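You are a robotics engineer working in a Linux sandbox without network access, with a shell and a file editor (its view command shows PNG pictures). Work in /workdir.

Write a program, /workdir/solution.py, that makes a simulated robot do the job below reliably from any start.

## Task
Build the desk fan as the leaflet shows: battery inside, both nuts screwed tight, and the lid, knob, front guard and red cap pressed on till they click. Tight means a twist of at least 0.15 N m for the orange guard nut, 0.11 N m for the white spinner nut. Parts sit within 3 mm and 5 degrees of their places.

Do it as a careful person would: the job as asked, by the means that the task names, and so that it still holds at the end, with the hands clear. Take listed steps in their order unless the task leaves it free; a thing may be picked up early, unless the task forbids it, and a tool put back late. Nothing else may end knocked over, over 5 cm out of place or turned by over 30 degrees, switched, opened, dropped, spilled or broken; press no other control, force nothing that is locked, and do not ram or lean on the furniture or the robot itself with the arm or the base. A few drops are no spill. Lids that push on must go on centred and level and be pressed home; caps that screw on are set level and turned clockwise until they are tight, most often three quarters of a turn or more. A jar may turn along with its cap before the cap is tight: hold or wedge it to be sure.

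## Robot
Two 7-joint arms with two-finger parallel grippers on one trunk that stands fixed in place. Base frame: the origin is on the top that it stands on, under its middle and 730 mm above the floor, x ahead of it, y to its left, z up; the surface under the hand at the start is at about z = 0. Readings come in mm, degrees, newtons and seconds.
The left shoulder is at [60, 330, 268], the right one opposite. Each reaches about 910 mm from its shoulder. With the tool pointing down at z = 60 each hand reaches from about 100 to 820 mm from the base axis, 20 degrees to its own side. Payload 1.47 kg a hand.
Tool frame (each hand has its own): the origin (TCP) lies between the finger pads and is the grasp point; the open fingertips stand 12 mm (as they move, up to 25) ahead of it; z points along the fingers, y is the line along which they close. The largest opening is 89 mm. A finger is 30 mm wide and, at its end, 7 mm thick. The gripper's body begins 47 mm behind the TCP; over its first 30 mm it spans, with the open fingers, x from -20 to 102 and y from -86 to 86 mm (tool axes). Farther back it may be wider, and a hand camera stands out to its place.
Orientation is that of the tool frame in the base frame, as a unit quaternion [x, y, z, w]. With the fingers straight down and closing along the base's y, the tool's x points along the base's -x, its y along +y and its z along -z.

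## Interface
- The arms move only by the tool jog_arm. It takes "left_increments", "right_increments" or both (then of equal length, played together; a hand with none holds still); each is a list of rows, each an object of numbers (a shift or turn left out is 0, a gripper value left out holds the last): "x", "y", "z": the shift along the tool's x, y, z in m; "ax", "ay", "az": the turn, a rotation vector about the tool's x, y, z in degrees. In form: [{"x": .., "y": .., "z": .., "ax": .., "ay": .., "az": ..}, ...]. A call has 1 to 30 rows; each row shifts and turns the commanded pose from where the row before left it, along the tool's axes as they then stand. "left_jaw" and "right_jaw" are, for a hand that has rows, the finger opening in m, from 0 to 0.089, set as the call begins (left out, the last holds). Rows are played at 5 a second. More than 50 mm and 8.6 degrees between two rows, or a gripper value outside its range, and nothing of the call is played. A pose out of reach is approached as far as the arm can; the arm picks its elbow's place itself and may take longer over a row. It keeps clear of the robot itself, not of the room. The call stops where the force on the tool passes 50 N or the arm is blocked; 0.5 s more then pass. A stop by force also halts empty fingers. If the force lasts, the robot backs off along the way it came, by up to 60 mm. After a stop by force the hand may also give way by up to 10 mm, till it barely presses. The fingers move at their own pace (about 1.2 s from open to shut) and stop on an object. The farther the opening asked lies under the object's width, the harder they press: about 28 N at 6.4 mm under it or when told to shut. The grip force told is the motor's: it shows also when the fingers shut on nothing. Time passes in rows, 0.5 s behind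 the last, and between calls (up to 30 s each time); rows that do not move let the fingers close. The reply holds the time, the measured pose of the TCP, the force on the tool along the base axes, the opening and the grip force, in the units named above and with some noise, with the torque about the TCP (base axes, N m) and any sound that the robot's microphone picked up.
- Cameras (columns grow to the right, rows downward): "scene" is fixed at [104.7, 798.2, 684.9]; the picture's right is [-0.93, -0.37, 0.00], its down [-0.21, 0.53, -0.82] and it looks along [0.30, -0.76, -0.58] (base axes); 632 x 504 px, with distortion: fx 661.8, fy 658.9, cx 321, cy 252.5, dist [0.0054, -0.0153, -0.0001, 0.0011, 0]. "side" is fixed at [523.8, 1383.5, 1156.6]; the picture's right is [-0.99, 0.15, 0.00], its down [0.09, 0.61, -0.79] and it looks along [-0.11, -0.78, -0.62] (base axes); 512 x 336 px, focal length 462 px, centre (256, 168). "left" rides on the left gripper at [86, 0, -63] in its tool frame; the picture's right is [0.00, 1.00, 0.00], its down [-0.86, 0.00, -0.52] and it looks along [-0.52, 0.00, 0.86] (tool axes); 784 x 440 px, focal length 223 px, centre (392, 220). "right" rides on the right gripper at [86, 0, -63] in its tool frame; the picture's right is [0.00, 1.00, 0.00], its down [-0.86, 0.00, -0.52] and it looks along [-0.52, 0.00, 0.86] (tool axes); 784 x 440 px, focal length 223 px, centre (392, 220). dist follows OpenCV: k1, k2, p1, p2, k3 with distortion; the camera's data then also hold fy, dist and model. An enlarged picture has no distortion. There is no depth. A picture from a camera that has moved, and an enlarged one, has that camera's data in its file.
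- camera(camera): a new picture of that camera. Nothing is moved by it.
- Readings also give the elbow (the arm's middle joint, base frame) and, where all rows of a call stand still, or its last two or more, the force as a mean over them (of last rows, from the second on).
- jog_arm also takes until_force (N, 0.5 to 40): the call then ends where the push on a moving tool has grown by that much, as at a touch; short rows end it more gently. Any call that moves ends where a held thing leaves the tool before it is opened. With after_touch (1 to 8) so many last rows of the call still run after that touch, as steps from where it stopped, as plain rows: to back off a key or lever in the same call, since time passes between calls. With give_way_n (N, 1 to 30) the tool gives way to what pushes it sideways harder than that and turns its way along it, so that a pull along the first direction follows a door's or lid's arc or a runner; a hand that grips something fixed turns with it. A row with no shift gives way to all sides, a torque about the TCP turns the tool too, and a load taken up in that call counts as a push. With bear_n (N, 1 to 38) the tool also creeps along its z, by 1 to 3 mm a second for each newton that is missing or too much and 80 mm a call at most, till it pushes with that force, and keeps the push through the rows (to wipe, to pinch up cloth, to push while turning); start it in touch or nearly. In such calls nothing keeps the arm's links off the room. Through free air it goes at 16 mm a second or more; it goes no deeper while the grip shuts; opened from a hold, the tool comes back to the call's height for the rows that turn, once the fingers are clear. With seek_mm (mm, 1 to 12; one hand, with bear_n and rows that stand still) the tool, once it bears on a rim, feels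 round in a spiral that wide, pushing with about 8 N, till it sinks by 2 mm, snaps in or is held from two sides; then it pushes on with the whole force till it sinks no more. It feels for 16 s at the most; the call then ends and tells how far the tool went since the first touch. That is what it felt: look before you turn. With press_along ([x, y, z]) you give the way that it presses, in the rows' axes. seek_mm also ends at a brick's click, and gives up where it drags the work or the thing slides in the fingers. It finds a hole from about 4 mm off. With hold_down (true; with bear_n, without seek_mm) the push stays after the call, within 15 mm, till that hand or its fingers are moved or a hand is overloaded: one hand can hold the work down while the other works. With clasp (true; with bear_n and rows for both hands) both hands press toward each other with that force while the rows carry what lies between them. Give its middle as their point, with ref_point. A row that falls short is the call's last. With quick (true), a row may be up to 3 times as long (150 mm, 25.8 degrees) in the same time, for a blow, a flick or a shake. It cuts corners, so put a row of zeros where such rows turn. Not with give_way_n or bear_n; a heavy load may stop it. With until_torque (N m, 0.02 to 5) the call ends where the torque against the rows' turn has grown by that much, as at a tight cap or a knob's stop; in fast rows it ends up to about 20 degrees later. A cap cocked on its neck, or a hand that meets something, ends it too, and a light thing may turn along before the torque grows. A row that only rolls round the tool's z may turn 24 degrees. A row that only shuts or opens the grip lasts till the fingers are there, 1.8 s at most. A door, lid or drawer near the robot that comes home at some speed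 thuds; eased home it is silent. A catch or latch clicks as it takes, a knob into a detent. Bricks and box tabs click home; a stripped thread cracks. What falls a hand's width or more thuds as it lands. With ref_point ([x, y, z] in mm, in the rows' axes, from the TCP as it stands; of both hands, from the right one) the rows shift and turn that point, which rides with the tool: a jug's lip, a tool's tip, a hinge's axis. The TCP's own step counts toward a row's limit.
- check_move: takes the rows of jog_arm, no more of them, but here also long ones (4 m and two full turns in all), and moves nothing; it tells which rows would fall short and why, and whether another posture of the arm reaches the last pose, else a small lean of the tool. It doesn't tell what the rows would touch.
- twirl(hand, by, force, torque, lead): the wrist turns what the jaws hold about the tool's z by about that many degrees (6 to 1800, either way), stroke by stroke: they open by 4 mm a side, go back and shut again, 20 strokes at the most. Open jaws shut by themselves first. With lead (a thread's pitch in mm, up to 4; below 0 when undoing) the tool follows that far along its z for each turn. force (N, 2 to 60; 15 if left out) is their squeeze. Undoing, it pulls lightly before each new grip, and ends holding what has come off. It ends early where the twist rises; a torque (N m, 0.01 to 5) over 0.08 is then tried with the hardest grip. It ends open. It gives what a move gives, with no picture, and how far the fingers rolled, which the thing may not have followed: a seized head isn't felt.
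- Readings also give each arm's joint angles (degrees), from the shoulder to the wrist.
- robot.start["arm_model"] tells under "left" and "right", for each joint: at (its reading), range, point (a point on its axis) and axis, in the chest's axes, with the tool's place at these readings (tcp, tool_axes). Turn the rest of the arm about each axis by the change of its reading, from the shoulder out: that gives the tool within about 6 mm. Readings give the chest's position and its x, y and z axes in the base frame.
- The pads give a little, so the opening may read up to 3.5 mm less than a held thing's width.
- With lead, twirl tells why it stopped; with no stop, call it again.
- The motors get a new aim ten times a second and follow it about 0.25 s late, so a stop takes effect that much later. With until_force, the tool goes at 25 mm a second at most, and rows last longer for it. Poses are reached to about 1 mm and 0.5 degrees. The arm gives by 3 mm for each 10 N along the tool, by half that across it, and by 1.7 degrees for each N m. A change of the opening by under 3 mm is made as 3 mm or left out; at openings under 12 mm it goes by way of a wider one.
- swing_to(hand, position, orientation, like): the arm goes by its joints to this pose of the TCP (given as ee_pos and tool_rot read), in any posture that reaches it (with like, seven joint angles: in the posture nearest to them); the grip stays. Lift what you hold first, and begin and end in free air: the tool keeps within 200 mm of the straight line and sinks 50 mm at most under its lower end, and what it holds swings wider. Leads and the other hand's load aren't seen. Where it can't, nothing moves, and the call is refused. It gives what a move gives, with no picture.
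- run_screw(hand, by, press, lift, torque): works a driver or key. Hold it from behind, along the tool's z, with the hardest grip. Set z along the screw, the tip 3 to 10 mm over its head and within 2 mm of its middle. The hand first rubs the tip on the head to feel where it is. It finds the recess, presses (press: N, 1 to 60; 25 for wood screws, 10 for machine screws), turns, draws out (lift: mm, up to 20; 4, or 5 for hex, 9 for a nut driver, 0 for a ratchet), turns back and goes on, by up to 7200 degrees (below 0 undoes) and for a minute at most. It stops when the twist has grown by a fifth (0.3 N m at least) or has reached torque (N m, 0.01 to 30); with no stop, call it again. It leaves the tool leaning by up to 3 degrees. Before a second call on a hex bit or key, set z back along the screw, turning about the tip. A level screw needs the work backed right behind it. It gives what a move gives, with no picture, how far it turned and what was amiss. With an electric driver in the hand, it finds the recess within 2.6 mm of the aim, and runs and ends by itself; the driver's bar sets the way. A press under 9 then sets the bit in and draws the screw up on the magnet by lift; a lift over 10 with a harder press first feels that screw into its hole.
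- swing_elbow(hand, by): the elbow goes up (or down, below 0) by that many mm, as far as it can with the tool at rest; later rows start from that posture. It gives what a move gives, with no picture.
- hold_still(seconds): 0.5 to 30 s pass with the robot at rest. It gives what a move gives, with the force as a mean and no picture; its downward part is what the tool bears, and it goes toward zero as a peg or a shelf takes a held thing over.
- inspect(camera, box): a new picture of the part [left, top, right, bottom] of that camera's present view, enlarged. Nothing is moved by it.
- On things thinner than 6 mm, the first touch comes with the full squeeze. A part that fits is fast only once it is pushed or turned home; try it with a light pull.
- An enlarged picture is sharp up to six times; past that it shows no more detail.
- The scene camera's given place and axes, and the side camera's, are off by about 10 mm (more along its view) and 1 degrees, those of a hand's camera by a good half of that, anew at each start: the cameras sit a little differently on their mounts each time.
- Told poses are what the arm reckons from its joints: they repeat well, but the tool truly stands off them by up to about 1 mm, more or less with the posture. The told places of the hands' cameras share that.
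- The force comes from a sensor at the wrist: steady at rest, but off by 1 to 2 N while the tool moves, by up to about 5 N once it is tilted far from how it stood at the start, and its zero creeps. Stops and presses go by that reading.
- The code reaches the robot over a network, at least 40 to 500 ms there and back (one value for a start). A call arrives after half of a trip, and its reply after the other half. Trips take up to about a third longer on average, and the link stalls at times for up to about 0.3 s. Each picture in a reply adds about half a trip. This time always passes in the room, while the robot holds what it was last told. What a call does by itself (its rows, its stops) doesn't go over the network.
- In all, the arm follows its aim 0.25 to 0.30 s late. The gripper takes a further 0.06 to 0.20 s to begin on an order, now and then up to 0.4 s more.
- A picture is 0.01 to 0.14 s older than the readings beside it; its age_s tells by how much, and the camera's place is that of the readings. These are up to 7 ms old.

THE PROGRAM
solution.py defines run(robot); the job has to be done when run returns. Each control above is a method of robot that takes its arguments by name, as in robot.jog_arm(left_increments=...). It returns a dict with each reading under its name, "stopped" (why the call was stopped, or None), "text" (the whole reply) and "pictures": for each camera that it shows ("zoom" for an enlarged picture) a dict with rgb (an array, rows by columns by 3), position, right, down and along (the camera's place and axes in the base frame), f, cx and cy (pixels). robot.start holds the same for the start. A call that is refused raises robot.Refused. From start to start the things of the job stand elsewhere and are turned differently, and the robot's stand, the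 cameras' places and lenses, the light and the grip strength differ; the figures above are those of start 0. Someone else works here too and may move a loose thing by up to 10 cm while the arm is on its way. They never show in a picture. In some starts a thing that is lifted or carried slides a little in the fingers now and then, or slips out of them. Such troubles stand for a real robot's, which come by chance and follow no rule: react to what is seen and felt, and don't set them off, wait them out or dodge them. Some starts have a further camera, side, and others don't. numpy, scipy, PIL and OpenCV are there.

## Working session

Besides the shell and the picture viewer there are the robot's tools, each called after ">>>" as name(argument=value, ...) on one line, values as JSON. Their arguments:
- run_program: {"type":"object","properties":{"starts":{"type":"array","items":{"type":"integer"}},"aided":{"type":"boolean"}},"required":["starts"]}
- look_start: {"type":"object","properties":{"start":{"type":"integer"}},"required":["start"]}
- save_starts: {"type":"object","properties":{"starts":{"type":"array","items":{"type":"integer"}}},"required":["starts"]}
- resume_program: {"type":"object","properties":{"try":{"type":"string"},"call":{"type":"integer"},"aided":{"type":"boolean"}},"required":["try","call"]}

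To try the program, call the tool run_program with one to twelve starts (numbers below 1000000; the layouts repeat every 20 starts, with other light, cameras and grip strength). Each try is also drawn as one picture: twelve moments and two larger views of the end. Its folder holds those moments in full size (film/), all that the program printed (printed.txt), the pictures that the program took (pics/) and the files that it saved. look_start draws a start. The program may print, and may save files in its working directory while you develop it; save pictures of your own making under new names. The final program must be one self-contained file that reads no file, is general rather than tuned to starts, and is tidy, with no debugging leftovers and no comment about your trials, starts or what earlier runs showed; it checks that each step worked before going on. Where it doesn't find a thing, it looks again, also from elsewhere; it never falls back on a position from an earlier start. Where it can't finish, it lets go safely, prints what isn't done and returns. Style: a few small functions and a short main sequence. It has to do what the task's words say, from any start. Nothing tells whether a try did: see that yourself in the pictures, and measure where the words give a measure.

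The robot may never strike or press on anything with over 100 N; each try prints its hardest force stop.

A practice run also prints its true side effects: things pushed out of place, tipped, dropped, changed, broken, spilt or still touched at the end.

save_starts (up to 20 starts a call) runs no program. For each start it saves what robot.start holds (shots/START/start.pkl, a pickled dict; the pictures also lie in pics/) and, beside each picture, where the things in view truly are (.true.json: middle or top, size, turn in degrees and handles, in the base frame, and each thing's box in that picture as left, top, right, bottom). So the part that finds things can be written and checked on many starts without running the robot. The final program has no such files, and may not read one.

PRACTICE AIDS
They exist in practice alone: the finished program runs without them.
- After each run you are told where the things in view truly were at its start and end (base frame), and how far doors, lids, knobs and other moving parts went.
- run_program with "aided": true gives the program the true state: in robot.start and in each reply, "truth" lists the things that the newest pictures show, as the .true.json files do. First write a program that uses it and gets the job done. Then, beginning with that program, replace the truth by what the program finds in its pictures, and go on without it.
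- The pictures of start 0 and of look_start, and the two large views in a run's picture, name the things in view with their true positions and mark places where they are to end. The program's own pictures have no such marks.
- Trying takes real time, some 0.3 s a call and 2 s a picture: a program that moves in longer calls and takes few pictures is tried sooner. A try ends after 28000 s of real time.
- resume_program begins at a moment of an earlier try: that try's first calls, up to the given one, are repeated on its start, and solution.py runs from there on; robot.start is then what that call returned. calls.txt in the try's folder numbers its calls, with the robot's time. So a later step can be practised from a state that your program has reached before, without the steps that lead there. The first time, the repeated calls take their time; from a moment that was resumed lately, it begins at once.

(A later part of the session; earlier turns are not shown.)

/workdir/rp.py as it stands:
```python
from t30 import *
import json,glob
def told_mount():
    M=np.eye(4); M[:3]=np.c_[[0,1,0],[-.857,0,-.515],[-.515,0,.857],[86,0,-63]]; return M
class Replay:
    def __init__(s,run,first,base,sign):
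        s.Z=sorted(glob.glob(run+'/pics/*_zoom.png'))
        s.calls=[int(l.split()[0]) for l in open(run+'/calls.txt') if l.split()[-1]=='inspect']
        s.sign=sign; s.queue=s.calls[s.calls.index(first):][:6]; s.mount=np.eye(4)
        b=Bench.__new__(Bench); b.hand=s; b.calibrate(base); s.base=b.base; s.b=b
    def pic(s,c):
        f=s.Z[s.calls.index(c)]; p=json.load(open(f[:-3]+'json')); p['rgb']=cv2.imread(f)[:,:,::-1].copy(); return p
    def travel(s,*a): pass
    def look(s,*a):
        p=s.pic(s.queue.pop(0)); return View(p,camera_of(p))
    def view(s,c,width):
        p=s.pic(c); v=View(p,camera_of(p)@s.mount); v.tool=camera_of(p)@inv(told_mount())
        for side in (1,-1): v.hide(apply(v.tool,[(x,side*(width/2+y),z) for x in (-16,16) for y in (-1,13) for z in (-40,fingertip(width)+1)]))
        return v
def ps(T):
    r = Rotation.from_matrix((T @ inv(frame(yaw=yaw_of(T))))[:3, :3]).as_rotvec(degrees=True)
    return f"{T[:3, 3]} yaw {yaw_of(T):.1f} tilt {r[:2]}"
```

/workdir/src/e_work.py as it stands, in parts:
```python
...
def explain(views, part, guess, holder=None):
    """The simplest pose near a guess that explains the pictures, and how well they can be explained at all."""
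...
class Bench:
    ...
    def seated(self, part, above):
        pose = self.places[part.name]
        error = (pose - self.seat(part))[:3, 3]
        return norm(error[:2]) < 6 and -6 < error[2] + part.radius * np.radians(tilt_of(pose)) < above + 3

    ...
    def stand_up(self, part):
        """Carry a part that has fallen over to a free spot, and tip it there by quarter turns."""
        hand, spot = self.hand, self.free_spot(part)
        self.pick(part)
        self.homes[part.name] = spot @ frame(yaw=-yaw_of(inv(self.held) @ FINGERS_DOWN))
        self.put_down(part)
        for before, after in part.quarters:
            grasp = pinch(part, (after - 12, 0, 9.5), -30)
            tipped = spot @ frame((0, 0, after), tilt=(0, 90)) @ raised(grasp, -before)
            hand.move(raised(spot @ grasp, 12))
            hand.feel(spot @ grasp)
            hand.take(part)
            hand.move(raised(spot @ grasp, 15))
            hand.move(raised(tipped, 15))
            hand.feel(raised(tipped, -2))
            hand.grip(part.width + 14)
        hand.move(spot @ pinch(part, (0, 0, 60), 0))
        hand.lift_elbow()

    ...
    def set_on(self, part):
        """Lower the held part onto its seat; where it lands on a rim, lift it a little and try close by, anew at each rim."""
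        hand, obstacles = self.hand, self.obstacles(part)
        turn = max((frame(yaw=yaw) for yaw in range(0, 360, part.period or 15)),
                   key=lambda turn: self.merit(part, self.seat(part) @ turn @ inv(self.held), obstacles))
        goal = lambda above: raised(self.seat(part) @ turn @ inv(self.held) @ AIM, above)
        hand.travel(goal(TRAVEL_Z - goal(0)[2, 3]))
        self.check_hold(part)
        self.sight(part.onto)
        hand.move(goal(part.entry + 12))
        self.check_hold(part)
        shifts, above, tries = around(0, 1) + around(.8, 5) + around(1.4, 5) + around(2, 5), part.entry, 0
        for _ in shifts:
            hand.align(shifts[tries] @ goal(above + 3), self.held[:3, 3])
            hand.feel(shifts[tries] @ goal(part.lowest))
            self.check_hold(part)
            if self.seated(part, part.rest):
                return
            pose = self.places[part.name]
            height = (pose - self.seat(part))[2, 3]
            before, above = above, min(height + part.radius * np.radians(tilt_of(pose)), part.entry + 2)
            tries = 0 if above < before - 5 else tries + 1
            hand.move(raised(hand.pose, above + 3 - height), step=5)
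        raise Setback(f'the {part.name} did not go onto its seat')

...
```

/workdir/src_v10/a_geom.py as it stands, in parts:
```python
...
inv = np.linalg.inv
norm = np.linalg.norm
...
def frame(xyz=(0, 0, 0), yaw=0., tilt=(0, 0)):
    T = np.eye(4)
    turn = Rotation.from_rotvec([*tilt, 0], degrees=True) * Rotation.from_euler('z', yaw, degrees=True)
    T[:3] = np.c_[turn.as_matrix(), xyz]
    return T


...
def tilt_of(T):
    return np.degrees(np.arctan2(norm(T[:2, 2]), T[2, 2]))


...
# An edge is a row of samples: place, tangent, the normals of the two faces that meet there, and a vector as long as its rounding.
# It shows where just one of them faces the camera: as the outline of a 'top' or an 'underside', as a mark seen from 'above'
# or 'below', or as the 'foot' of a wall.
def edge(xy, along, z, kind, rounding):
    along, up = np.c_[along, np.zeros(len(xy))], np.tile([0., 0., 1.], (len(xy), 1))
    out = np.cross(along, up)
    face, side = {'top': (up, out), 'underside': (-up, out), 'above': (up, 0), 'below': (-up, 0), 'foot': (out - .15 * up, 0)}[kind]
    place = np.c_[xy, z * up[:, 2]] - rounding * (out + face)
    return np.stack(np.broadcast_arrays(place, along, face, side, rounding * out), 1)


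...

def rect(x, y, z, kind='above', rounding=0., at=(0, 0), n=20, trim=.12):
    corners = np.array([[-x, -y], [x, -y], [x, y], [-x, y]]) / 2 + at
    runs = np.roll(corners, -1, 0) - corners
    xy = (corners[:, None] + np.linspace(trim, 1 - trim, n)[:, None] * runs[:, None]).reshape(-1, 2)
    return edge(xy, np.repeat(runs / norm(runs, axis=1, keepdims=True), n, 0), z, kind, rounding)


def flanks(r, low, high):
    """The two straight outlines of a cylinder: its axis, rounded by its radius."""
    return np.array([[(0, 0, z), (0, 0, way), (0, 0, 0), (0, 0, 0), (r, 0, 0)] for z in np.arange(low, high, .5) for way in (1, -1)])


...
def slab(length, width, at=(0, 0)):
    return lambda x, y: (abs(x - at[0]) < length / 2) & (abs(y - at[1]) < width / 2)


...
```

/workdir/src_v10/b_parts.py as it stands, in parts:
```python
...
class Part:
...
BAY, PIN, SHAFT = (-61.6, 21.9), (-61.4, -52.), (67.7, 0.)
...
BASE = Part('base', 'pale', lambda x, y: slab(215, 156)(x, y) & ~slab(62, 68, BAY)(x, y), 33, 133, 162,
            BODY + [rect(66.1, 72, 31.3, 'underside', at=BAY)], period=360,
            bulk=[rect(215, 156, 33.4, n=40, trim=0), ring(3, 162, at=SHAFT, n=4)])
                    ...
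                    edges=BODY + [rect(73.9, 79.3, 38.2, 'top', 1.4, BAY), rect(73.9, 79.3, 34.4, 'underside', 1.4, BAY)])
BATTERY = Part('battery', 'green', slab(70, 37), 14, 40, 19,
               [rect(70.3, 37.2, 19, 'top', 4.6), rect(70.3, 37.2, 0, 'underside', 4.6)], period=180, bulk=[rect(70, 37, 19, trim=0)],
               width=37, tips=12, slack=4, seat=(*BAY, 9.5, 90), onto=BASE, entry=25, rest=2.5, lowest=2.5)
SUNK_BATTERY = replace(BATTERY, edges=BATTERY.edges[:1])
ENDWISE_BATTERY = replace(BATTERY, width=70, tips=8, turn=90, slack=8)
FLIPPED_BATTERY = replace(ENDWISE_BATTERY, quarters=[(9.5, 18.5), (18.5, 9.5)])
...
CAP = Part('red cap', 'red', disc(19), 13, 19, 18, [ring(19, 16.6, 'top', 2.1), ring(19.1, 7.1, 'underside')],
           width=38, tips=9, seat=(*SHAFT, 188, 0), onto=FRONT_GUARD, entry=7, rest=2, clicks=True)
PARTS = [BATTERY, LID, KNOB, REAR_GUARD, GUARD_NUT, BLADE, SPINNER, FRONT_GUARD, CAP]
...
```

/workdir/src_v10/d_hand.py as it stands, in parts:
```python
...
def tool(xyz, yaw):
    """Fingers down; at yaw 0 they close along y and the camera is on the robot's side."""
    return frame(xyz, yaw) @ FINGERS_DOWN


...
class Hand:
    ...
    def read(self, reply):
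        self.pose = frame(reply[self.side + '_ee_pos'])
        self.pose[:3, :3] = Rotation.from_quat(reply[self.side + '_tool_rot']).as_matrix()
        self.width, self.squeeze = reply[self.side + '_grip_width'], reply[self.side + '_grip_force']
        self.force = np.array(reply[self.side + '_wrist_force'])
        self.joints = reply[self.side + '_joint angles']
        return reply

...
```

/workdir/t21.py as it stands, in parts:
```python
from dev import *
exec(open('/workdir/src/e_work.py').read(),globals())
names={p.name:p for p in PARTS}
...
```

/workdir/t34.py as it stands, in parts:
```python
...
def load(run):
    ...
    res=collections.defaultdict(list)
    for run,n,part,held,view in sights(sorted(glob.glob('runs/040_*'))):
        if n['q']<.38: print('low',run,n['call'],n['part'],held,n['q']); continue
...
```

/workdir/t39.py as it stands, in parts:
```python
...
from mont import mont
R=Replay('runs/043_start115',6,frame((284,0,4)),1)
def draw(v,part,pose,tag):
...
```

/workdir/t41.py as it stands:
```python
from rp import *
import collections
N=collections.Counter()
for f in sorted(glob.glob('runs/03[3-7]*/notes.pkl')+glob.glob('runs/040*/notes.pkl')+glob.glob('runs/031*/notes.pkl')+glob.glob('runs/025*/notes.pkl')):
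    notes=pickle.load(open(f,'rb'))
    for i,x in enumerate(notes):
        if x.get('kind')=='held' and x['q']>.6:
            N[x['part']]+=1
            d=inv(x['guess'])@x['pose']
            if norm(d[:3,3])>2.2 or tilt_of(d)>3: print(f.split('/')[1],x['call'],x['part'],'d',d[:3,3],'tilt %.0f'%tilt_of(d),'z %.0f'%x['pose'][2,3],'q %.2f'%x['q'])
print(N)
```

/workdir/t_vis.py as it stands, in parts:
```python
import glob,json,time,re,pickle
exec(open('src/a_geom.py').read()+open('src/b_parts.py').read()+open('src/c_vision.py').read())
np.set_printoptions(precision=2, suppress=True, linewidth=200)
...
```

```bash
cd /workdir && python3 t41.py | grep 'red cap\|spinner' | cut -c1-110 | head -30; grep -n 'CHECKPOINT\|=====\|SETBACK' runs/040_start93/log.txt | tail -6; grep -A22 '===== red cap' runs/040_start93/log.txt | cut -c1-210; for r in runs/03[3-7]*/log.txt runs/040*/log.txt; do awk -v r=$r '/CHECKPOINT/{c=$NF} /=====/{p=$0; k=c} /SETBACK.*held thing/{print r, k, p}' $r; done; cat build.sh
```

```text
033_start47 447 spinner nut d [ 0.6 -0.6  5.7] tilt 0 z 247 q 1.00
035_start56 418 red cap d [-0.9 -0.3 -3.5] tilt 0 z 192 q 1.00
035_start60 423 red cap d [-0.  -0.  -2.5] tilt 0 z 234 q 0.98
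037_start79 396 red cap d [-0.6 -0.4 -2.4] tilt 0 z 233 q 0.95
040_start104 406 red cap d [-2.5  1.1 -4.5] tilt 2 z 230 q 1.00
040_start96 381 red cap d [-0.6 -0.3 -2.6] tilt 0 z 233 q 0.93
040_start99 457 red cap d [-0.  -0.  -5.5] tilt 0 z 230 q 1.00
Counter({'battery': 416, 'rear guard': 275, 'blade': 250, 'knob': 247, 'spinner nut': 230, 'guard nut': 229, '
380:[329   988s] CHECKPOINT 329
381:[329   988s] ===== front guard
427:[370  1076s] CHECKPOINT 370
428:[370  1076s] ===== red cap
448:[386  1109s] SETBACK stopped in row 11 (right hand): the held thing left the tool; the commanded pose is now the measured one
449:[386  1109s] CHECKPOINT 386
[370  1076s] ===== red cap
[370  1076s] seat [-136.56 -310.27 -188.  ] 0.0
[370  1076s] grasp [ 264.03 -409.44   37.08] yaw 165.0 tilt [0. 0.] room 38.7
[371  1078s] jog_a r  -> [400.3, -98.7, 270.4] y-150.3 t0.2 j [-14, 123, -1] el [34, -311, 564] w 57.6 0.0 F [0.5, -0.5, -0.3] M [0.07, 0.07, -0.01]  
[372  1081s] jog_a r {'right_jaw': 0.052} -> [265.5, -409.8, 270.5] y165.4 t0.2 j [-54, 151, -2] el [-141, -284, 483] w 51.7 0.0 F [0.7, -0.4, -0.6] M [0.06, 0.1, 0.0]  
[373  1084s] jog_a r {'right_jaw': 0.052} -> [264.8, -410.8, 81.8] y164.9 t0.3 j [-40, 177, -1] el [-84, -296, 527] w 51.7 0.1 F [0.6, -0.6, -0.2] M [0.1, 0.09, 0.0]  
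[374  1084s]    fit red cap  [ 264.49 -409.49    4.  ] yaw 0.0 tilt [0. 0.] q 1.00 moved [ 0.46 -0.05  0.  ]
[375  1087s] jog_a r {'until_force': 6} -> [264.5, -409.9, 54.2] y164.9 t0.3 j [-32, 178, -1] el [-49, -306, 544] w 51.7 0.0 F [0.5, -0.5, 0.0] M [0.08, 0.07, 0.0]  
[376  1089s] jog_a r {'until_force': 6} -> [265.4, -409.5, 54.2] y164.9 t0.2 j [-32, 178, -1] el [-47, -308, 545] w 51.7 0.3 F [0.5, -0.6, 0.1] M [0.08, 0.07, 0.0]  
[377  1090s] jog_a r {'until_force': 6} -> [263.7, -409.4, 54.1] y164.9 t0.2 j [-32, 178, -1] el [-48, -307, 544] w 51.7 0.1 F [0.7, -0.4, 0.0] M [0.07, 0.09, 0.0]  
[378  1092s] jog_a r {'until_force': 6} -> [264.1, -409.1, 54.2] y164.9 t0.3 j [-32, 179, -1] el [-50, -306, 544] w 51.7 0.0 F [0.6, -0.5, -0.2] M [0.08, 0.09, -0.01]  
[379  1094s] jog_a r {'until_force': 6} -> [264.8, -409.8, 54.0] y165.4 t0.5 j [-32, 179, -2] el [-50, -307, 544] w 51.7 0.2 F [0.5, -0.5, -0.2] M [0.08, 0.07, 0.0]  
[380  1097s] jog_a r {'until_force': 4.5} -> [264.5, -409.3, 37.2] y164.9 t0.2 j [-26, 179, -1] el [-20, -316, 554] w 51.7 0.1 F [0.7, -0.4, -0.1] M [0.06, 0.11, 0.0]  
[381  1097s]    fit red cap  [ 264.37 -409.43    4.  ] yaw 0.0 tilt [0. 0.] q 1.00 moved [-0.12  0.07  0.  ]
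[382  1100s] jog_a r {'right_jaw': 0.029} -> [264.5, -409.2, 37.2] y164.9 t0.2 j [-26, 179, -1] el [-20, -315, 554] w 37.2 17.0 F [0.7, -0.4, 0.1] M [0.06, 0.12, 0.0]  
[383  1103s] jog_a r {'until_force': 4.5} -> [264.5, -409.4, 67.0] y164.9 t0.2 j [-36, 178, -1] el [-66, -302, 537] w 37.2 16.8 F [0.7, -0.5, -0.6] M [0.07, 0.09, -0.01]  
[384  1103s]    held red cap  [ 264.52 -409.33   34.  ] yaw 0.0 tilt [-0. -0.] q 1.00 moved [0.03 0.11 0.  ]
[385  1106s] jog_a r  -> [265.3, -410.1, 270.4] y164.9 t0.2 j [-54, 151, -1] el [-140, -284, 484] w 37.2 17.7 F [0.6, -0.5, -0.5] M [0.07, 0.09, 0.0]  
[386  1109s] jog_a r  -> [400.7, -99.3, 270.8] y-150.3 t0.4 j [-14, 123, -1] el [35, -312, 564] w 29.9 0.0 F [0.5, -0.4, -0.2] M [0.06, 0.07, 0.01] stopped in row 11 (right hand): the held thing left the tool [
[386  1109s] setback stopped in row 11 (right hand): the held thing left the tool; the commanded pose is now the measured one
[386  1109s] SETBACK stopped in row 11 (right hand): the held thing left the tool; the commanded pose is now the measured one
[386  1109s] CHECKPOINT 386
[387  1110s] swing r {'hand': 'right', 'by': 250} -> [400.6, -99.2, 270.8] y-150.3 t0.4 j [-14, 123, -1] el [35, -312, 564] w 29.9 0.0 F [0.7, -0.6, -0.2] M [0.09, 0.1, 0.0]  ['right hand out of reach, approach
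runs/033_start42/log.txt 348 [348   990s] ===== front guard
runs/033_start44/log.txt 68 [ 68   121s] ===== battery
runs/033_start44/log.txt 68 [ 68   121s] ===== battery
runs/033_start47/log.txt 122 [122   226s] ===== lid
runs/033_start54/log.txt 68 [ 68   138s] ===== battery
runs/035_start44/log.txt 68 [ 68   130s] ===== battery
runs/035_start59/log.txt 398 [398  1006s] ===== red cap
runs/035_start60/log.txt 358 [358   990s] ===== red cap
runs/035_start60/log.txt 358 [358   990s] ===== red cap
runs/035_start62/log.txt 67 [ 67   129s] ===== battery
runs/040_start93/log.txt 370 [370  1076s] ===== red cap
runs/040_start98/log.txt 68 [ 68   140s] ===== battery
runs/040_start98/log.txt 68 [ 68   140s] ===== battery
runs/040_start98/log.txt 511 [511  1154s] ===== blade
#!/bin/bash
# build.sh main [nodebug | state.pkl]
cd /workdir/src
cat a_geom.py b_parts.py c_vision.py d_hand.py $1 > ../solution.py
if [ "$2" != nodebug ]; then cat z_debug.py >> ../solution.py; fi
if [ -f "/workdir/$2" ]; then echo "_STATE = '$(base64 -w0 /workdir/$2)'" >> ../solution.py; fi
python3 -m py_compile ../solution.py; wc -l ../solution.py
```

```bash
cd /workdir && python3 - <<'E'
p='src/a_geom.py'; s=open(p).read()
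old=s[s.index("def rect("):s.index("def flanks(")]
new='''def rect(x, y, z, kind='above', rounding=0., at=(0, 0), n=20, trim=.12):
    corners, counts = np.array([[-x, -y], [x, -y], [x, y], [-x, y]]) / 2 + at, np.resize(n, 4)
    runs = np.repeat(np.roll(corners, -1, 0) - corners, counts, 0)
    shares = np.concatenate([np.linspace(trim, 1 - trim, count) for count in counts])[:, None]
    return edge(np.repeat(corners, counts, 0) + shares * runs, runs / norm(runs, axis=1, keepdims=True), z, kind, rounding)


'''
s=s.replace(old,new); open(p,'w').write(s)
E
cat > t42.py <<'E'
from t34 import *
from rp import Replay,ps
def batt(n,trim):
    return replace(BATTERY,edges=[rect(70.3,37.2,19,'top',4.6,n=n,trim=trim),rect(70.3,37.2,0,'underside',4.6,n=n,trim=trim)])
VAR={'now':batt(20,.12),'60/20':batt((60,20),.12),'60/16 .09':batt((60,16),.09),'80/20 .09':batt((80,20),.09)}
R=Replay('runs/043_start115',6,frame((284,0,4)),1)
v=R.view(76,51); pose,q=explain([v],BATTERY,frame((389,135,4),0)); held0=inv(v.tool)@pose
for name,B in VAR.items():
    held=held0; out=[]
    for c in (80,83,86,93,101):
        v=R.view(c,36.8); pose,q=explain([v],B,v.tool@held,v.tool); held=inv(v.tool)@pose; out.append((round(tilt_of(pose)),round(float(q),2)))
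    print(name,out)
notes,view,ok=load('runs/040_start98')
L=[n for n in notes if n['kind']=='held' and n['part']=='battery' and 160<n['call']<200]
for name,B in VAR.items():
    held=None; out=[]
    for n in L:
        v=view(n['call']); g=n['guess'] if held is None else v.tool@held
        pose,q=explain([v],B,g,v.tool); held=inv(v.tool)@pose; out.append((n['call'],round(tilt_of(pose)),round(float(q),2)))
    print(name,out)
res=collections.defaultdict(list)
for run in sorted(glob.glob('runs/040_*')+glob.glob('runs/037_*')):
    if '98' in run: continue
    notes,view,ok=load(run)
    for n in notes:
        if n['part']=='battery' and n['kind'] in('held','fit') and n['q']>.65 and not n['quarters']:
            v=view(n['call'])
            for name,B in VAR.items():
                if name in('now','60/20'): continue
                B=replace(B,edges=B.edges[:1]) if n['sunk'] else B
                pose,q=explain([v],B,n['guess'],v.tool if n['kind']=='held' else None)
                d=norm((pose-n['pose'])[:3,3]); res[name].append((d,q,n['q']))
                if d>1.2 or q<.7: print(name,run[5:],n['call'],n['kind'],n['sunk'],'old',ps(n['pose']),round(n['q'],2),'new',ps(pose),round(q,2))
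for k,r in res.items(): r=np.array(r); print(k,len(r),'d mean %.2f'%r[:,0].mean(),'q min %.2f old %.2f'%(r[:,1].min(),r[:,2].min()))
E
OMP_NUM_THREADS=1 timeout 570 python3 t42.py
```

```text
now [(0, 1.0), (0, 0.9), (0, 1.0), (0, 1.0), (0, 1.0)]
60/20 [(0, 1.0), (9, 0.98), (9, 1.0), (9, 1.0), (9, 1.0)]
60/16 .09 [(0, 1.0), (0, 0.95), (8, 1.0), (8, 1.0), (12, 1.0)]
80/20 .09 [(0, 1.0), (9, 0.98), (9, 1.0), (9, 1.0), (9, 1.0)]
now [(166, 25, 0.94), (169, 5, 1.0), (172, 1, 1.0), (175, 0, 1.0), (183, 1, 0.96), (190, 0, 0.98), (195, 1, 1.0)]
60/20 [(166, 25, 0.88), (169, 5, 1.0), (172, 1, 1.0), (175, 0, 1.0), (183, 1, 0.97), (190, 1, 0.99), (195, 1, 1.0)]
60/16 .09 [(166, 25, 0.89), (169, 5, 1.0), (172, 0, 1.0), (175, 1, 1.0), (183, 2, 0.91), (190, 1, 0.94), (195, 2, 0.91)]
80/20 .09 [(166, 25, 0.89), (169, 5, 1.0), (172, 0, 1.0), (175, 1, 1.0), (183, 2, 0.93), (190, 1, 0.93), (195, 2, 0.91)]
60/16 .09 037_start81 94 held False old [380.   10.2  33.3] yaw -0.4 tilt [0. 0.] 1.0 new [378.6  10.2  33.3] yaw -0.3 tilt [0. 0.] 1.0
60/16 .09 037_start84 94 held False old [429.4  94.4  30.4] yaw 84.2 tilt [ 0.1 -0. ] 1.0 new [429.6  96.2  30.4] yaw 84.2 tilt [ 0.1 -0. ] 1.0
60/16 .09 040_start104 83 held False old [429.7  92.7  32.7] yaw 84.0 tilt [ 0. -0.] 1.0 new [430.1  96.3  32.7] yaw 84.0 tilt [ 0. -0.] 1.0
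80/20 .09 040_start104 83 held False old [429.7  92.7  32.7] yaw 84.0 tilt [ 0. -0.] 1.0 new [430.1  96.3  32.7] yaw 84.1 tilt [ 0. -0.] 1.0
60/16 .09 040_start92 97 fit True old [222.   18.8  16. ] yaw -90.7 tilt [0. 0.] 1.0 new [222.   20.5  13.6] yaw -90.2 tilt [0. 0.] 1.0
80/20 .09 040_start92 97 fit True old [222.   18.8  16. ] yaw -90.7 tilt [0. 0.] 1.0 new [222.   20.5  13.6] yaw -90.2 tilt [0. 0.] 1.0
60/16 .09 040_start94 91 held False old [221.3  22.3  37.3] yaw -90.8 tilt [ 0.  -0.1] 1.0 new [221.5  23.   36.1] yaw -90.5 tilt [2.3 0.2] 1.0
80/20 .09 040_start94 91 held False old [221.3  22.3  37.3] yaw -90.8 tilt [ 0.  -0.1] 1.0 new [221.5  23.   36.1] yaw -90.5 tilt [2.3 0.1] 1.0
60/16 .09 040_start96 85 held False old [221.8  21.6  51.4] yaw -90.1 tilt [-0.   0.1] 1.0 new [221.7  22.6  50.3] yaw -89.6 tilt [-0.   0.2] 1.0
80/20 .09 040_start96 85 held False old [221.8  21.6  51.4] yaw -90.1 tilt [-0.   0.1] 1.0 new [221.5  22.6  50.3] yaw -90.0 tilt [-0.   0.1] 1.0
60/16 .09 040_start99 87 held False old [224.1  20.6  50.1] yaw -89.9 tilt [-0.2 -0.4] 1.0 new [223.9  22.4  47.2] yaw -90.5 tilt [ 4.  -0.7] 1.0
80/20 .09 040_start99 87 held False old [224.1  20.6  50.1] yaw -89.9 tilt [-0.2 -0.4] 1.0 new [223.9  22.4  47.2] yaw -90.5 tilt [ 4.  -0.8] 1.0
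60/16 .09 040_start99 90 held False old [222.1  21.8  38.6] yaw -91.0 tilt [ 0.2 -0. ] 1.0 new [222.8  23.8  35.7] yaw -90.5 tilt [4.7 0.1] 1.0
80/20 .09 040_start99 90 held False old [222.1  21.8  38.6] yaw -91.0 tilt [ 0.2 -0. ] 1.0 new [222.8  23.8  35.7] yaw -90.5 tilt [4.7 0.2] 1.0
60/16 .09 040_start99 94 held False old [223.3  22.   39. ] yaw -90.4 tilt [-0.2 -0.2] 1.0 new [224.2  24.3  35.3] yaw -89.7 tilt [5.5 0.1] 1.0
80/20 .09 040_start99 94 held False old [223.3  22.   39. ] yaw -90.4 tilt [-0.2 -0.2] 1.0 new [224.2  24.3  35.3] yaw -89.7 tilt [5.5 0.1] 1.0
60/16 .09 040_start99 102 held False old [221.9  21.6  38.4] yaw -90.2 tilt [ 0.  -0.1] 1.0 new [222.7  24.1  34.7] yaw -89.4 tilt [6.4 0.1] 1.0
80/20 .09 040_start99 102 held False old [221.9  21.6  38.4] yaw -90.2 tilt [ 0.  -0.1] 1.0 new [222.7  24.1  34.7] yaw -89.3 tilt [6.4 0.2] 1.0
60/16 .09 040_start99 106 held False old [223.   21.3  38.3] yaw -90.3 tilt [-0.  -0.3] 1.0 new [224.   24.   34.1] yaw -89.5 tilt [ 6.8 -0.1] 1.0
80/20 .09 040_start99 106 held False old [223.   21.3  38.3] yaw -90.3 tilt [-0.  -0.3] 1.0 new [224.   24.   34.1] yaw -89.5 tilt [ 6.8 -0. ] 1.0
60/16 .09 040_start99 110 held False old [223.7  22.9  38.5] yaw -90.4 tilt [-0.2 -0.4] 1.0 new [224.7  25.9  33.6] yaw -88.8 tilt [ 9.4 -0.1] 1.0
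80/20 .09 040_start99 110 held False old [223.7  22.9  38.5] yaw -90.4 tilt [-0.2 -0.4] 1.0 new [224.8  25.9  33.6] yaw -88.8 tilt [ 9.6 -0.6] 1.0
60/16 .09 040_start99 117 held False old [223.2  22.   35.2] yaw -88.5 tilt [ 0.3 -0.1] 1.0 new [222.9  24.1  32. ] yaw -89.3 tilt [ 5.2 -0.4] 1.0
80/20 .09 040_start99 117 held False old [223.2  22.   35.2] yaw -88.5 tilt [ 0.3 -0.1] 1.0 new [222.9  24.1  32. ] yaw -89.3 tilt [ 5.2 -0.4] 1.0
60/16 .09 040_start99 121 held True old [224.6  21.5  32.9] yaw -89.6 tilt [-0.4  0. ] 1.0 new [224.5  25.1  29.2] yaw -90.6 tilt [-0.4 -0.1] 1.0
80/20 .09 040_start99 121 held True old [224.6  21.5  32.9] yaw -89.6 tilt [-0.4  0. ] 1.0 new [224.5  25.2  29.1] yaw -90.7 tilt [-0.4 -0.1] 1.0
60/16 .09 040_start99 128 held True old [221.9  23.2  31.6] yaw -90.9 tilt [ 0.2 -0.2] 1.0 new [221.7  25.5  29.3] yaw -91.2 tilt [ 0.2 -0.3] 1.0
80/20 .09 040_start99 128 held True old [221.9  23.2  31.6] yaw -90.9 tilt [ 0.2 -0.2] 1.0 new [221.7  25.5  29.3] yaw -91.2 tilt [ 0.2 -0.2] 1.0
60/16 .09 040_start99 132 held True old [221.4  22.8  22. ] yaw -90.7 tilt [0.1 0.1] 1.0 new [221.9  23.7  20.7] yaw -90.2 tilt [0.1 0.2] 1.0
80/20 .09 040_start99 132 held True old [221.4  22.8  22. ] yaw -90.7 tilt [0.1 0.1] 1.0 new [221.8  23.7  20.7] yaw -90.2 tilt [0.1 0.2] 1.0
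60/16 .09 040_start99 138 held True old [222.6  20.7  17.9] yaw -90.0 tilt [-0.2  0.2] 1.0 new [222.9  21.7  16.7] yaw -89.8 tilt [-0.2  0.2] 1.0
80/20 .09 040_start99 138 held True old [222.6  20.7  17.9] yaw -90.0 tilt [-0.2  0.2] 1.0 new [223.   21.7  16.7] yaw -89.7 tilt [-0.2  0.2] 1.0
60/16 .09 260 d mean 0.26 q min 0.75 old 0.69
80/20 .09 260 d mean 0.26 q min 0.75 old 0.69
```

```bash
cd /workdir && python3 - <<'E'
p='src/b_parts.py'; s=open(p).read()
old=s[s.index("BATTERY = Part("):s.index("SUNK_BATTERY =")]
new='''BATTERY = Part('battery', 'green', slab(70, 37), 14, 40, 19,
               [rect(70.3, 37.2, z, kind, 4.6, n=(80, 20), trim=.09) for z, kind in ((19, 'top'), (0, 'underside'))], period=180,
               bulk=[rect(70, 37, 19, trim=0)], width=37, tips=8, slack=4, seat=(*BAY, 9.5, 90), onto=BASE, entry=25, rest=2.5, lowest=6.5)
'''
s=s.replace(old,new)
s=s.replace("width=70, tips=8, turn=90","width=70, turn=90")
s=s.replace("width=38, tips=9,","width=38, tips=5.5,")
open(p,'w').write(s)
p='src/e_work.py'; s=open(p).read()
old="""            if self.seated(part, part.rest):
                return
"""
new="""            if self.seated(part, max(part.rest, part.lowest)):
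                return
"""
assert old in s; s=s.replace(old,new); open(p,'w').write(s)
E
grep -h -A32 '===== red cap' runs/040_start9[4-6]/log.txt | grep 'seat\|snap' | cut -c1-120; cat t31.py | head -30; ./build.sh e_work.py runs/040_start93/state_370.pkl
```

```text
[381  1125s] seat [-136.49 -309.39 -188.  ] 0.0
[404  1167s] seat [-0.08  0.33  1.71] 0.2
[408  1174s] seat [-0.29  0.05  1.71] 0.0
[344   975s] seat [-138.44 -308.91 -188.  ] 0.0
[370  1018s] seat [0.31 0.37 1.77] 0.2
[364  1070s] seat [-138.21 -309.83 -188.  ] 0.0
[387  1111s] seat [0.16 0.31 1.59] 0.1
[391  1118s] seat [-0.17  0.32  1.59] 0.0
from t30 import *
import time
from scipy.spatial import cKDTree
rng=np.random.default_rng(int(sys.argv[1]))
def footprint(p,pose):
    g=np.mgrid[-135:135:3,-135:135:3].reshape(2,-1).T
    shape={REAR_GUARD:disc(87),FRONT_GUARD:disc(90),GUARD_NUT:disc(22),BASE:slab(215,156)}.get(p,p.shape)
    g=g[shape(*g.T)]
    return apply(pose,np.c_[g,g[:,0]*0])[:,:2]
states=['runs/037_start67/state_68.pkl','runs/037_start81/state_%s.pkl']
import glob
states=[min(glob.glob(f'runs/037_start{s}/state_*.pkl'),key=lambda f:int(f.split('_')[-1][:-4])) for s in (67,80,81,85)]
bad=0;n=0
for part in [BATTERY]*3+PARTS:
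  for k in range(5):
    b=bench(states[rng.integers(4)]); b.fitted=PARTS[:PARTS.index(part)]
    others=cKDTree(np.concatenate([footprint(p,b.base if p is BASE else b.places[p.name]) for p in [BASE]+PARTS[PARTS.index(part)+1:]]))
    for _ in range(500):
        a,r=rng.uniform(0,7),rng.uniform(20,100)
        pose=frame((r*np.cos(a),r*np.sin(a),0))@b.places[part.name]
        fp=footprint(part,pose); gap=others.query(fp)[0].min()
        on=slab(*TRAY)(*apply(inv(b.base),np.c_[fp,fp[:,0]*0])[:,:2].T).all()
        if on and 8<gap<(25 if _<400 else 999): break
    else: continue
    b.places[part.name]=pose; b.hand=min(b.hands,key=lambda h:norm(pose[:2,3]-h.shoulder))
    t=time.time(); g=b.best_grasp(part); room=min(clearances(pose@g,part.width+14,b.obstacles(part))); used=part
    if part is BATTERY and room<1:
        used=ENDWISE_BATTERY; g=b.best_grasp(used); room=min(clearances(pose@g,84,b.obstacles(part)))
    n+=1; bad+=room<0
    if room<2 or b.hand.strain(pose@g)>15: print(part.name,used.width,(inv(b.base)@pose)[:2,3],'gap',round(gap),'room',round(room,1),'strain',round(b.hand.strain(pose@g),1),'t',round(time.time()-t,1),flush=True)
1083 ../solution.py
```

>>> resume_program(try="040_start93", call=370)

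```text
start 93: the program ran to its end; ended at 1165 s after 45 calls; force stops 0; side effects: none; picture: runs/045_start93/film.png
truly, at the start (base frame, mm): desk fan base middle [334.0, -100.0, 85.0], turned -90.0 degrees; green battery pack middle [439.0, 35.0, 14.0], turned 0.0 degrees; white rear guard middle [418.0, 182.0, 24.0], turned -90.0 degrees; blue fan blade middle [290.0, 61.0, 15.0], turned -120.0 degrees; grey battery lid middle [274.0, -252.0, 14.0], turned -90.0 degrees; yellow speed knob middle [264.0, -340.0, 13.0], turned -90.0 degrees; orange guard nut middle [374.0, -235.0, 11.0], turned -90.0 degrees; white spinner nut middle [449.0, -235.0, 15.0], turned -90.0 degrees; blue rimmed front guard middle [416.0, -382.0, 33.0], turned -90.0 degrees; red centre cap middle [264.0, -410.0, 13.0], turned -90.0 degrees; black parts tray middle [364.0, -100.0, 4.0], turned -90.0 degrees; fan leaflet middle [631.0, 210.0, 133.0], turned -90.0 degrees
truly, at the end (base frame, mm): desk fan base middle [335.0, -100.0, 85.0], turned -90.0 degrees; green battery pack middle [273.0, -77.0, 23.0], turned -90.0 degrees; white rear guard middle [401.0, -100.0, 129.0], turned -120.0 degrees; blue fan blade middle [410.0, -91.0, 143.0], turned 52.0 degrees; grey battery lid middle [273.0, -77.0, 43.0], turned -90.0 degrees; yellow speed knob middle [273.0, -151.0, 47.0], turned 0.0 degrees; orange guard nut middle [402.0, -100.0, 119.0], turned 44.0 degrees; white spinner nut middle [402.0, -100.0, 164.0], turned 14.0 degrees; blue rimmed front guard middle [401.0, -100.0, 171.0], turned -45.0 degrees; red centre cap middle [401.0, -100.0, 201.0], turned -52.0 degrees; fan leaflet middle [631.0, 210.0, 133.0], turned -90.0 degrees; black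 parts tray middle [364.0, -100.0, 4.0], turned -90.0 degrees
```

```bash
cd /workdir && grep -v 'jog_a' runs/045_start93/log.txt | cut -c1-170; grep 'jog_a' runs/045_start93/log.txt | sed -n '18,40p' | cut -c1-200
```

```text
[371     0s] CHECKPOINT 371
[371     0s] ===== red cap
[371     0s] seat [-136.56 -310.27 -188.  ] 0.0
[371     0s] grasp [ 264.03 -409.44   33.58] yaw 180.0 tilt [0. 0.] room 37.7
[375  1086s]    fit red cap  [ 264.4  -409.41    4.  ] yaw 0.0 tilt [0. 0.] q 1.00 moved [0.38 0.03 0.  ]
[382  1099s]    fit red cap  [ 264.52 -409.66    4.  ] yaw 0.0 tilt [0. 0.] q 1.00 moved [ 0.11 -0.26  0.  ]
[386  1107s]    held red cap  [ 264.52 -409.81   34.59] yaw 0.0 tilt [-0. -0.] q 1.00 moved [-0.   -0.15  0.59]
[389  1114s]    held red cap  [ 400.   -101.46  239.13] yaw 29.7 tilt [-7.74 -6.14] q 1.00 moved [ 0.03 -1.77 -2.06]
[390  1114s]    sight front guard  [400.64 -98.99 142.  ] yaw -0.1 tilt [0. 0.] q 0.84 moved [0.05 0.18 0.  ]
[392  1119s]    held red cap  [400.61 -99.95 210.42] yaw 29.9 tilt [-0.01 -0.12] q 1.00 moved [-0.02  0.04  0.01]
[395  1123s]    held red cap  [400.9  -99.09 196.82] yaw 30.0 tilt [-0.13 -0.13] q 0.98 moved [-0.02  0.03  0.01]
[395  1123s] seat [ 0.26 -0.1   4.82] 0.2
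[399  1130s]    fit red cap  [400.85 -99.35 193.32] yaw 30.0 tilt [0. 0.] q 1.00 moved [-0.05 -0.26 -3.49]
[399  1130s] seat [ 0.21 -0.36  1.32] 0.0
[415  1165s] END real 111
[396  1127s] jog_a r {'right_jaw': 0.046} -> [402.7, -101.0, 227.7] y-150.1 t9.9 j [-10, 128, -9] el [54, -313, 565] w 46.1 0.1 F [1.0, -0.5, -0.1] M [0.07, 0.14, 0.01]  
[397  1128s] jog_a r  -> [405.7, -104.7, 252.5] y-150.1 t10.2 j [-11, 124, -9] el [51, -315, 565] w 46.1 0.1 F [0.4, -0.8, -0.4] M [0.13, 0.06, -0.01]  
[398  1130s] jog_a r {'right_jaw': 0.052} -> [408.5, -107.1, 272.2] y-150.1 t10.2 j [-11, 121, -9] el [50, -315, 565] w 52.0 0.1 F [0.6, -0.4, -0.5] M [0.06, 0.1, 0.01]  
[400  1134s] jog_a r {'right_jaw': 0.0} -> [408.5, -107.1, 272.1] y-150.1 t10.2 j [-11, 121, -9] el [50, -315, 565] w 0.0 22.3 F [0.6, -0.6, -0.4] M [0.09, 0.1, 0.01]  
[401  1136s] jog_a r  -> [400.1, -99.5, 260.4] y-150.1 t0.4 j [-14, 125, 0] el [35, -313, 564] w 0.0 22.4 F [0.7, -0.5, -0.2] M [0.08, 0.09, 0.01]  
[402  1139s] jog_a r {'until_force': 6} -> [401.2, -99.3, 243.5] y-150.2 t0.3 j [-13, 127, 0] el [40, -312, 565] w 0.0 21.8 F [0.7, -0.6, -0.2] M [0.09, 0.09, 0.0]  
[403  1140s] jog_a r {'until_force': 6} -> [401.2, -99.2, 243.6] y-149.7 t0.2 j [-13, 127, -1] el [40, -312, 565] w 0.0 22.4 F [0.7, -0.7, -0.2] M [0.1, 0.09, 0.0]  
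[404  1142s] jog_a r {'until_force': 6} -> [400.4, -99.5, 243.5] y-150.2 t0.5 j [-13, 126, 0] el [40, -312, 565] w 0.0 22.3 F [0.7, -0.8, -0.1] M [0.11, 0.1, 0.0]  
[405  1144s] jog_a r {'until_force': 6} -> [400.8, -98.9, 243.0] y-149.7 t0.1 j [-13, 127, -1] el [40, -312, 564] w 0.0 23.0 F [0.7, -0.6, -0.2] M [0.09, 0.11, -0.01]  
[406  1146s] jog_a r {'until_force': 6} -> [400.2, -99.6, 244.1] y-149.7 t0.1 j [-13, 127, -1] el [38, -313, 564] w 0.0 22.3 F [0.8, -0.4, -0.4] M [0.06, 0.11, -0.01]  
[407  1148s] jog_a r {'until_force': 4.5} -> [401.4, -99.6, 235.8] y-150.3 t0.1 j [-12, 128, 0] el [41, -312, 565] w 0.0 22.3 F [0.2, -0.7, 0.6] M [0.06, 0.11, 0.0] stopped in row 6 (right hand): TOUC
[408  1150s] jog_a r  -> [401.4, -99.6, 235.8] y-150.3 t0.2 j [-12, 128, 0] el [41, -312, 565] w 0.0 22.0 F [0.3, -0.9, 2.3] M [0.06, 0.14, 0.0]  
[409  1151s] jog_a r  -> [401.6, -99.5, 235.7] y-150.3 t0.3 j [-12, 128, 0] el [41, -312, 565] w 0.0 22.9 F [-1.4, -1.8, 5.9] M [0.04, 0.15, 0.0]  
[410  1153s] jog_a r  -> [401.7, -99.5, 235.6] y-150.3 t0.3 j [-12, 128, 0] el [42, -312, 565] w 0.0 22.7 F [-2.1, -2.1, 8.0] M [-0.02, 0.21, 0.0]  
[411  1155s] jog_a r  -> [401.8, -99.5, 235.5] y-150.3 t0.2 j [-12, 128, 0] el [42, -312, 565] w 0.0 22.2 F [-3.8, -3.3, 11.7] M [-0.03, 0.28, 0.0]  
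[412  1157s] jog_a r  -> [401.2, -99.8, 234.6] y-150.3 t0.2 j [-12, 128, 0] el [42, -312, 565] w 0.0 21.8 F [-4.1, -3.8, 11.9] M [-0.02, 0.3, -0.02]  ['heard: snap']
[413  1159s] jog_a r  -> [401.2, -99.7, 235.5] y-150.3 t0.2 j [-12, 128, 0] el [41, -312, 565] w 0.0 21.7 F [0.9, -0.5, -0.2] M [0.06, 0.14, 0.0]  
[414  1160s] jog_a r {'right_jaw': 0.052} -> [401.0, -99.3, 266.1] y-149.7 t0.5 j [-13, 123, -1] el [37, -313, 564] w 51.7 0.1 F [1.1, -0.8, -0.4] M [0.11, 0.15, 0.01]  
[415  1165s] jog_a r  -> [318.6, -419.3, 289.3] y89.8 t0.6 j [-42, 142, 66] el [-76, -250, 521] w 51.7 0.0 F [0.6, -0.4, 0.0] M [0.06, 0.09, 0.0]  
```

```bash
cd /workdir && ./build.sh e_work.py runs/040_start98/state_68.pkl && echo '_b=Bench.build; Bench.build=lambda b,p: _b(b,p) if p is BATTERY else None' >> solution.py; grep -v 'jog_a' runs/040_start98/log.txt | sed -n '/===== battery/,/===== lid/p' | grep 'SETBACK\|grasp' | cut -c1-150
```

```text
1083 ../solution.py
[ 70   155s] grasp [387.64 136.35  40.53] yaw -180.0 tilt [ 0.01 -8.  ] room 16.1
[ 70   155s] grasp [387.64 136.35  40.53] yaw -180.0 tilt [ 0.01 -8.  ] room 16.1
[ 79   173s] SETBACK the fingers met something beside the battery
[ 89   191s] grasp [341.81 118.11  40.17] yaw -179.5 tilt [0. 0.] room -0.3
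[ 89   191s] grasp [341.81 118.11  30.47] yaw -89.5 tilt [0. 0.] room 15.4
[110   245s] grasp [373.79 132.34  40.17] yaw -179.5 tilt [0. 0.] room 13.9
[123   271s] SETBACK stopped in row 7 (left hand): the held thing left the tool; the commanded pose is now the measured one
[130   278s] grasp [373.7  132.72  40.17] yaw -179.6 tilt [0. 0.] room 14.3
[130   278s] grasp [373.7  132.72  40.17] yaw -179.6 tilt [0. 0.] room 14.3
[143   310s] SETBACK stopped in row 14 (left hand): the held thing left the tool; the commanded pose is now the measured one
[155   326s] grasp [226.04  16.64  69.37] yaw 147.3 tilt [10.65 -4.36] room 18.1
[155   326s] grasp [226.04  16.64  69.37] yaw 147.3 tilt [10.65 -4.36] room 18.1
[252   486s] SETBACK the battery is not where it was expected
[271   521s] grasp [413.91 115.72  30.47] yaw 90.0 tilt [0. 0.] room -1.2
[304   604s] grasp [275.95 509.85  36.17] yaw -99.8 tilt [0. 0.] room 110.4
[304   604s] grasp [275.95 509.85  36.17] yaw -99.8 tilt [0. 0.] room 110.4
```

>>> resume_program(try="040_start98", call=68, aided=true)

```text
start 98: the program ran to its end; ended at 329 s after 86 calls; force stops 0; side effects: none; picture: runs/046_start98/film.png
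truly, at the start (base frame, mm): desk fan base middle [284.0, 0.0, 85.0], turned -90.0 degrees; green battery pack middle [389.0, 135.0, 14.0], turned 0.0 degrees; white rear guard middle [368.0, 282.0, 24.0], turned -90.0 degrees; blue fan blade middle [240.0, 161.0, 15.0], turned -120.0 degrees; grey battery lid middle [224.0, -152.0, 14.0], turned -90.0 degrees; yellow speed knob middle [214.0, -240.0, 13.0], turned -90.0 degrees; orange guard nut middle [324.0, -135.0, 11.0], turned -90.0 degrees; white spinner nut middle [399.0, -135.0, 15.0], turned -90.0 degrees; blue rimmed front guard middle [366.0, -282.0, 33.0], turned -90.0 degrees; red centre cap middle [214.0, -310.0, 13.0], turned -90.0 degrees; black parts tray middle [314.0, 0.0, 4.0], turned -90.0 degrees; fan leaflet middle [581.0, 310.0, 133.0], turned -90.0 degrees
truly, at the end (base frame, mm): desk fan base middle [284.0, 0.0, 85.0], turned -90.0 degrees; green battery pack middle [222.0, 21.0, 23.0], turned -90.0 degrees; white rear guard middle [368.0, 282.0, 24.0], turned -90.0 degrees; blue fan blade middle [240.0, 161.0, 15.0], turned -120.0 degrees; grey battery lid middle [224.0, -152.0, 14.0], turned -90.0 degrees; yellow speed knob middle [214.0, -240.0, 13.0], turned -90.0 degrees; orange guard nut middle [324.0, -135.0, 11.0], turned -90.0 degrees; white spinner nut middle [399.0, -135.0, 15.0], turned -90.0 degrees; blue rimmed front guard middle [366.0, -282.0, 33.0], turned -90.0 degrees; red centre cap middle [214.0, -310.0, 13.0], turned -90.0 degrees; fan leaflet middle [581.0, 310.0, 133.0], turned -90.0 degrees
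```

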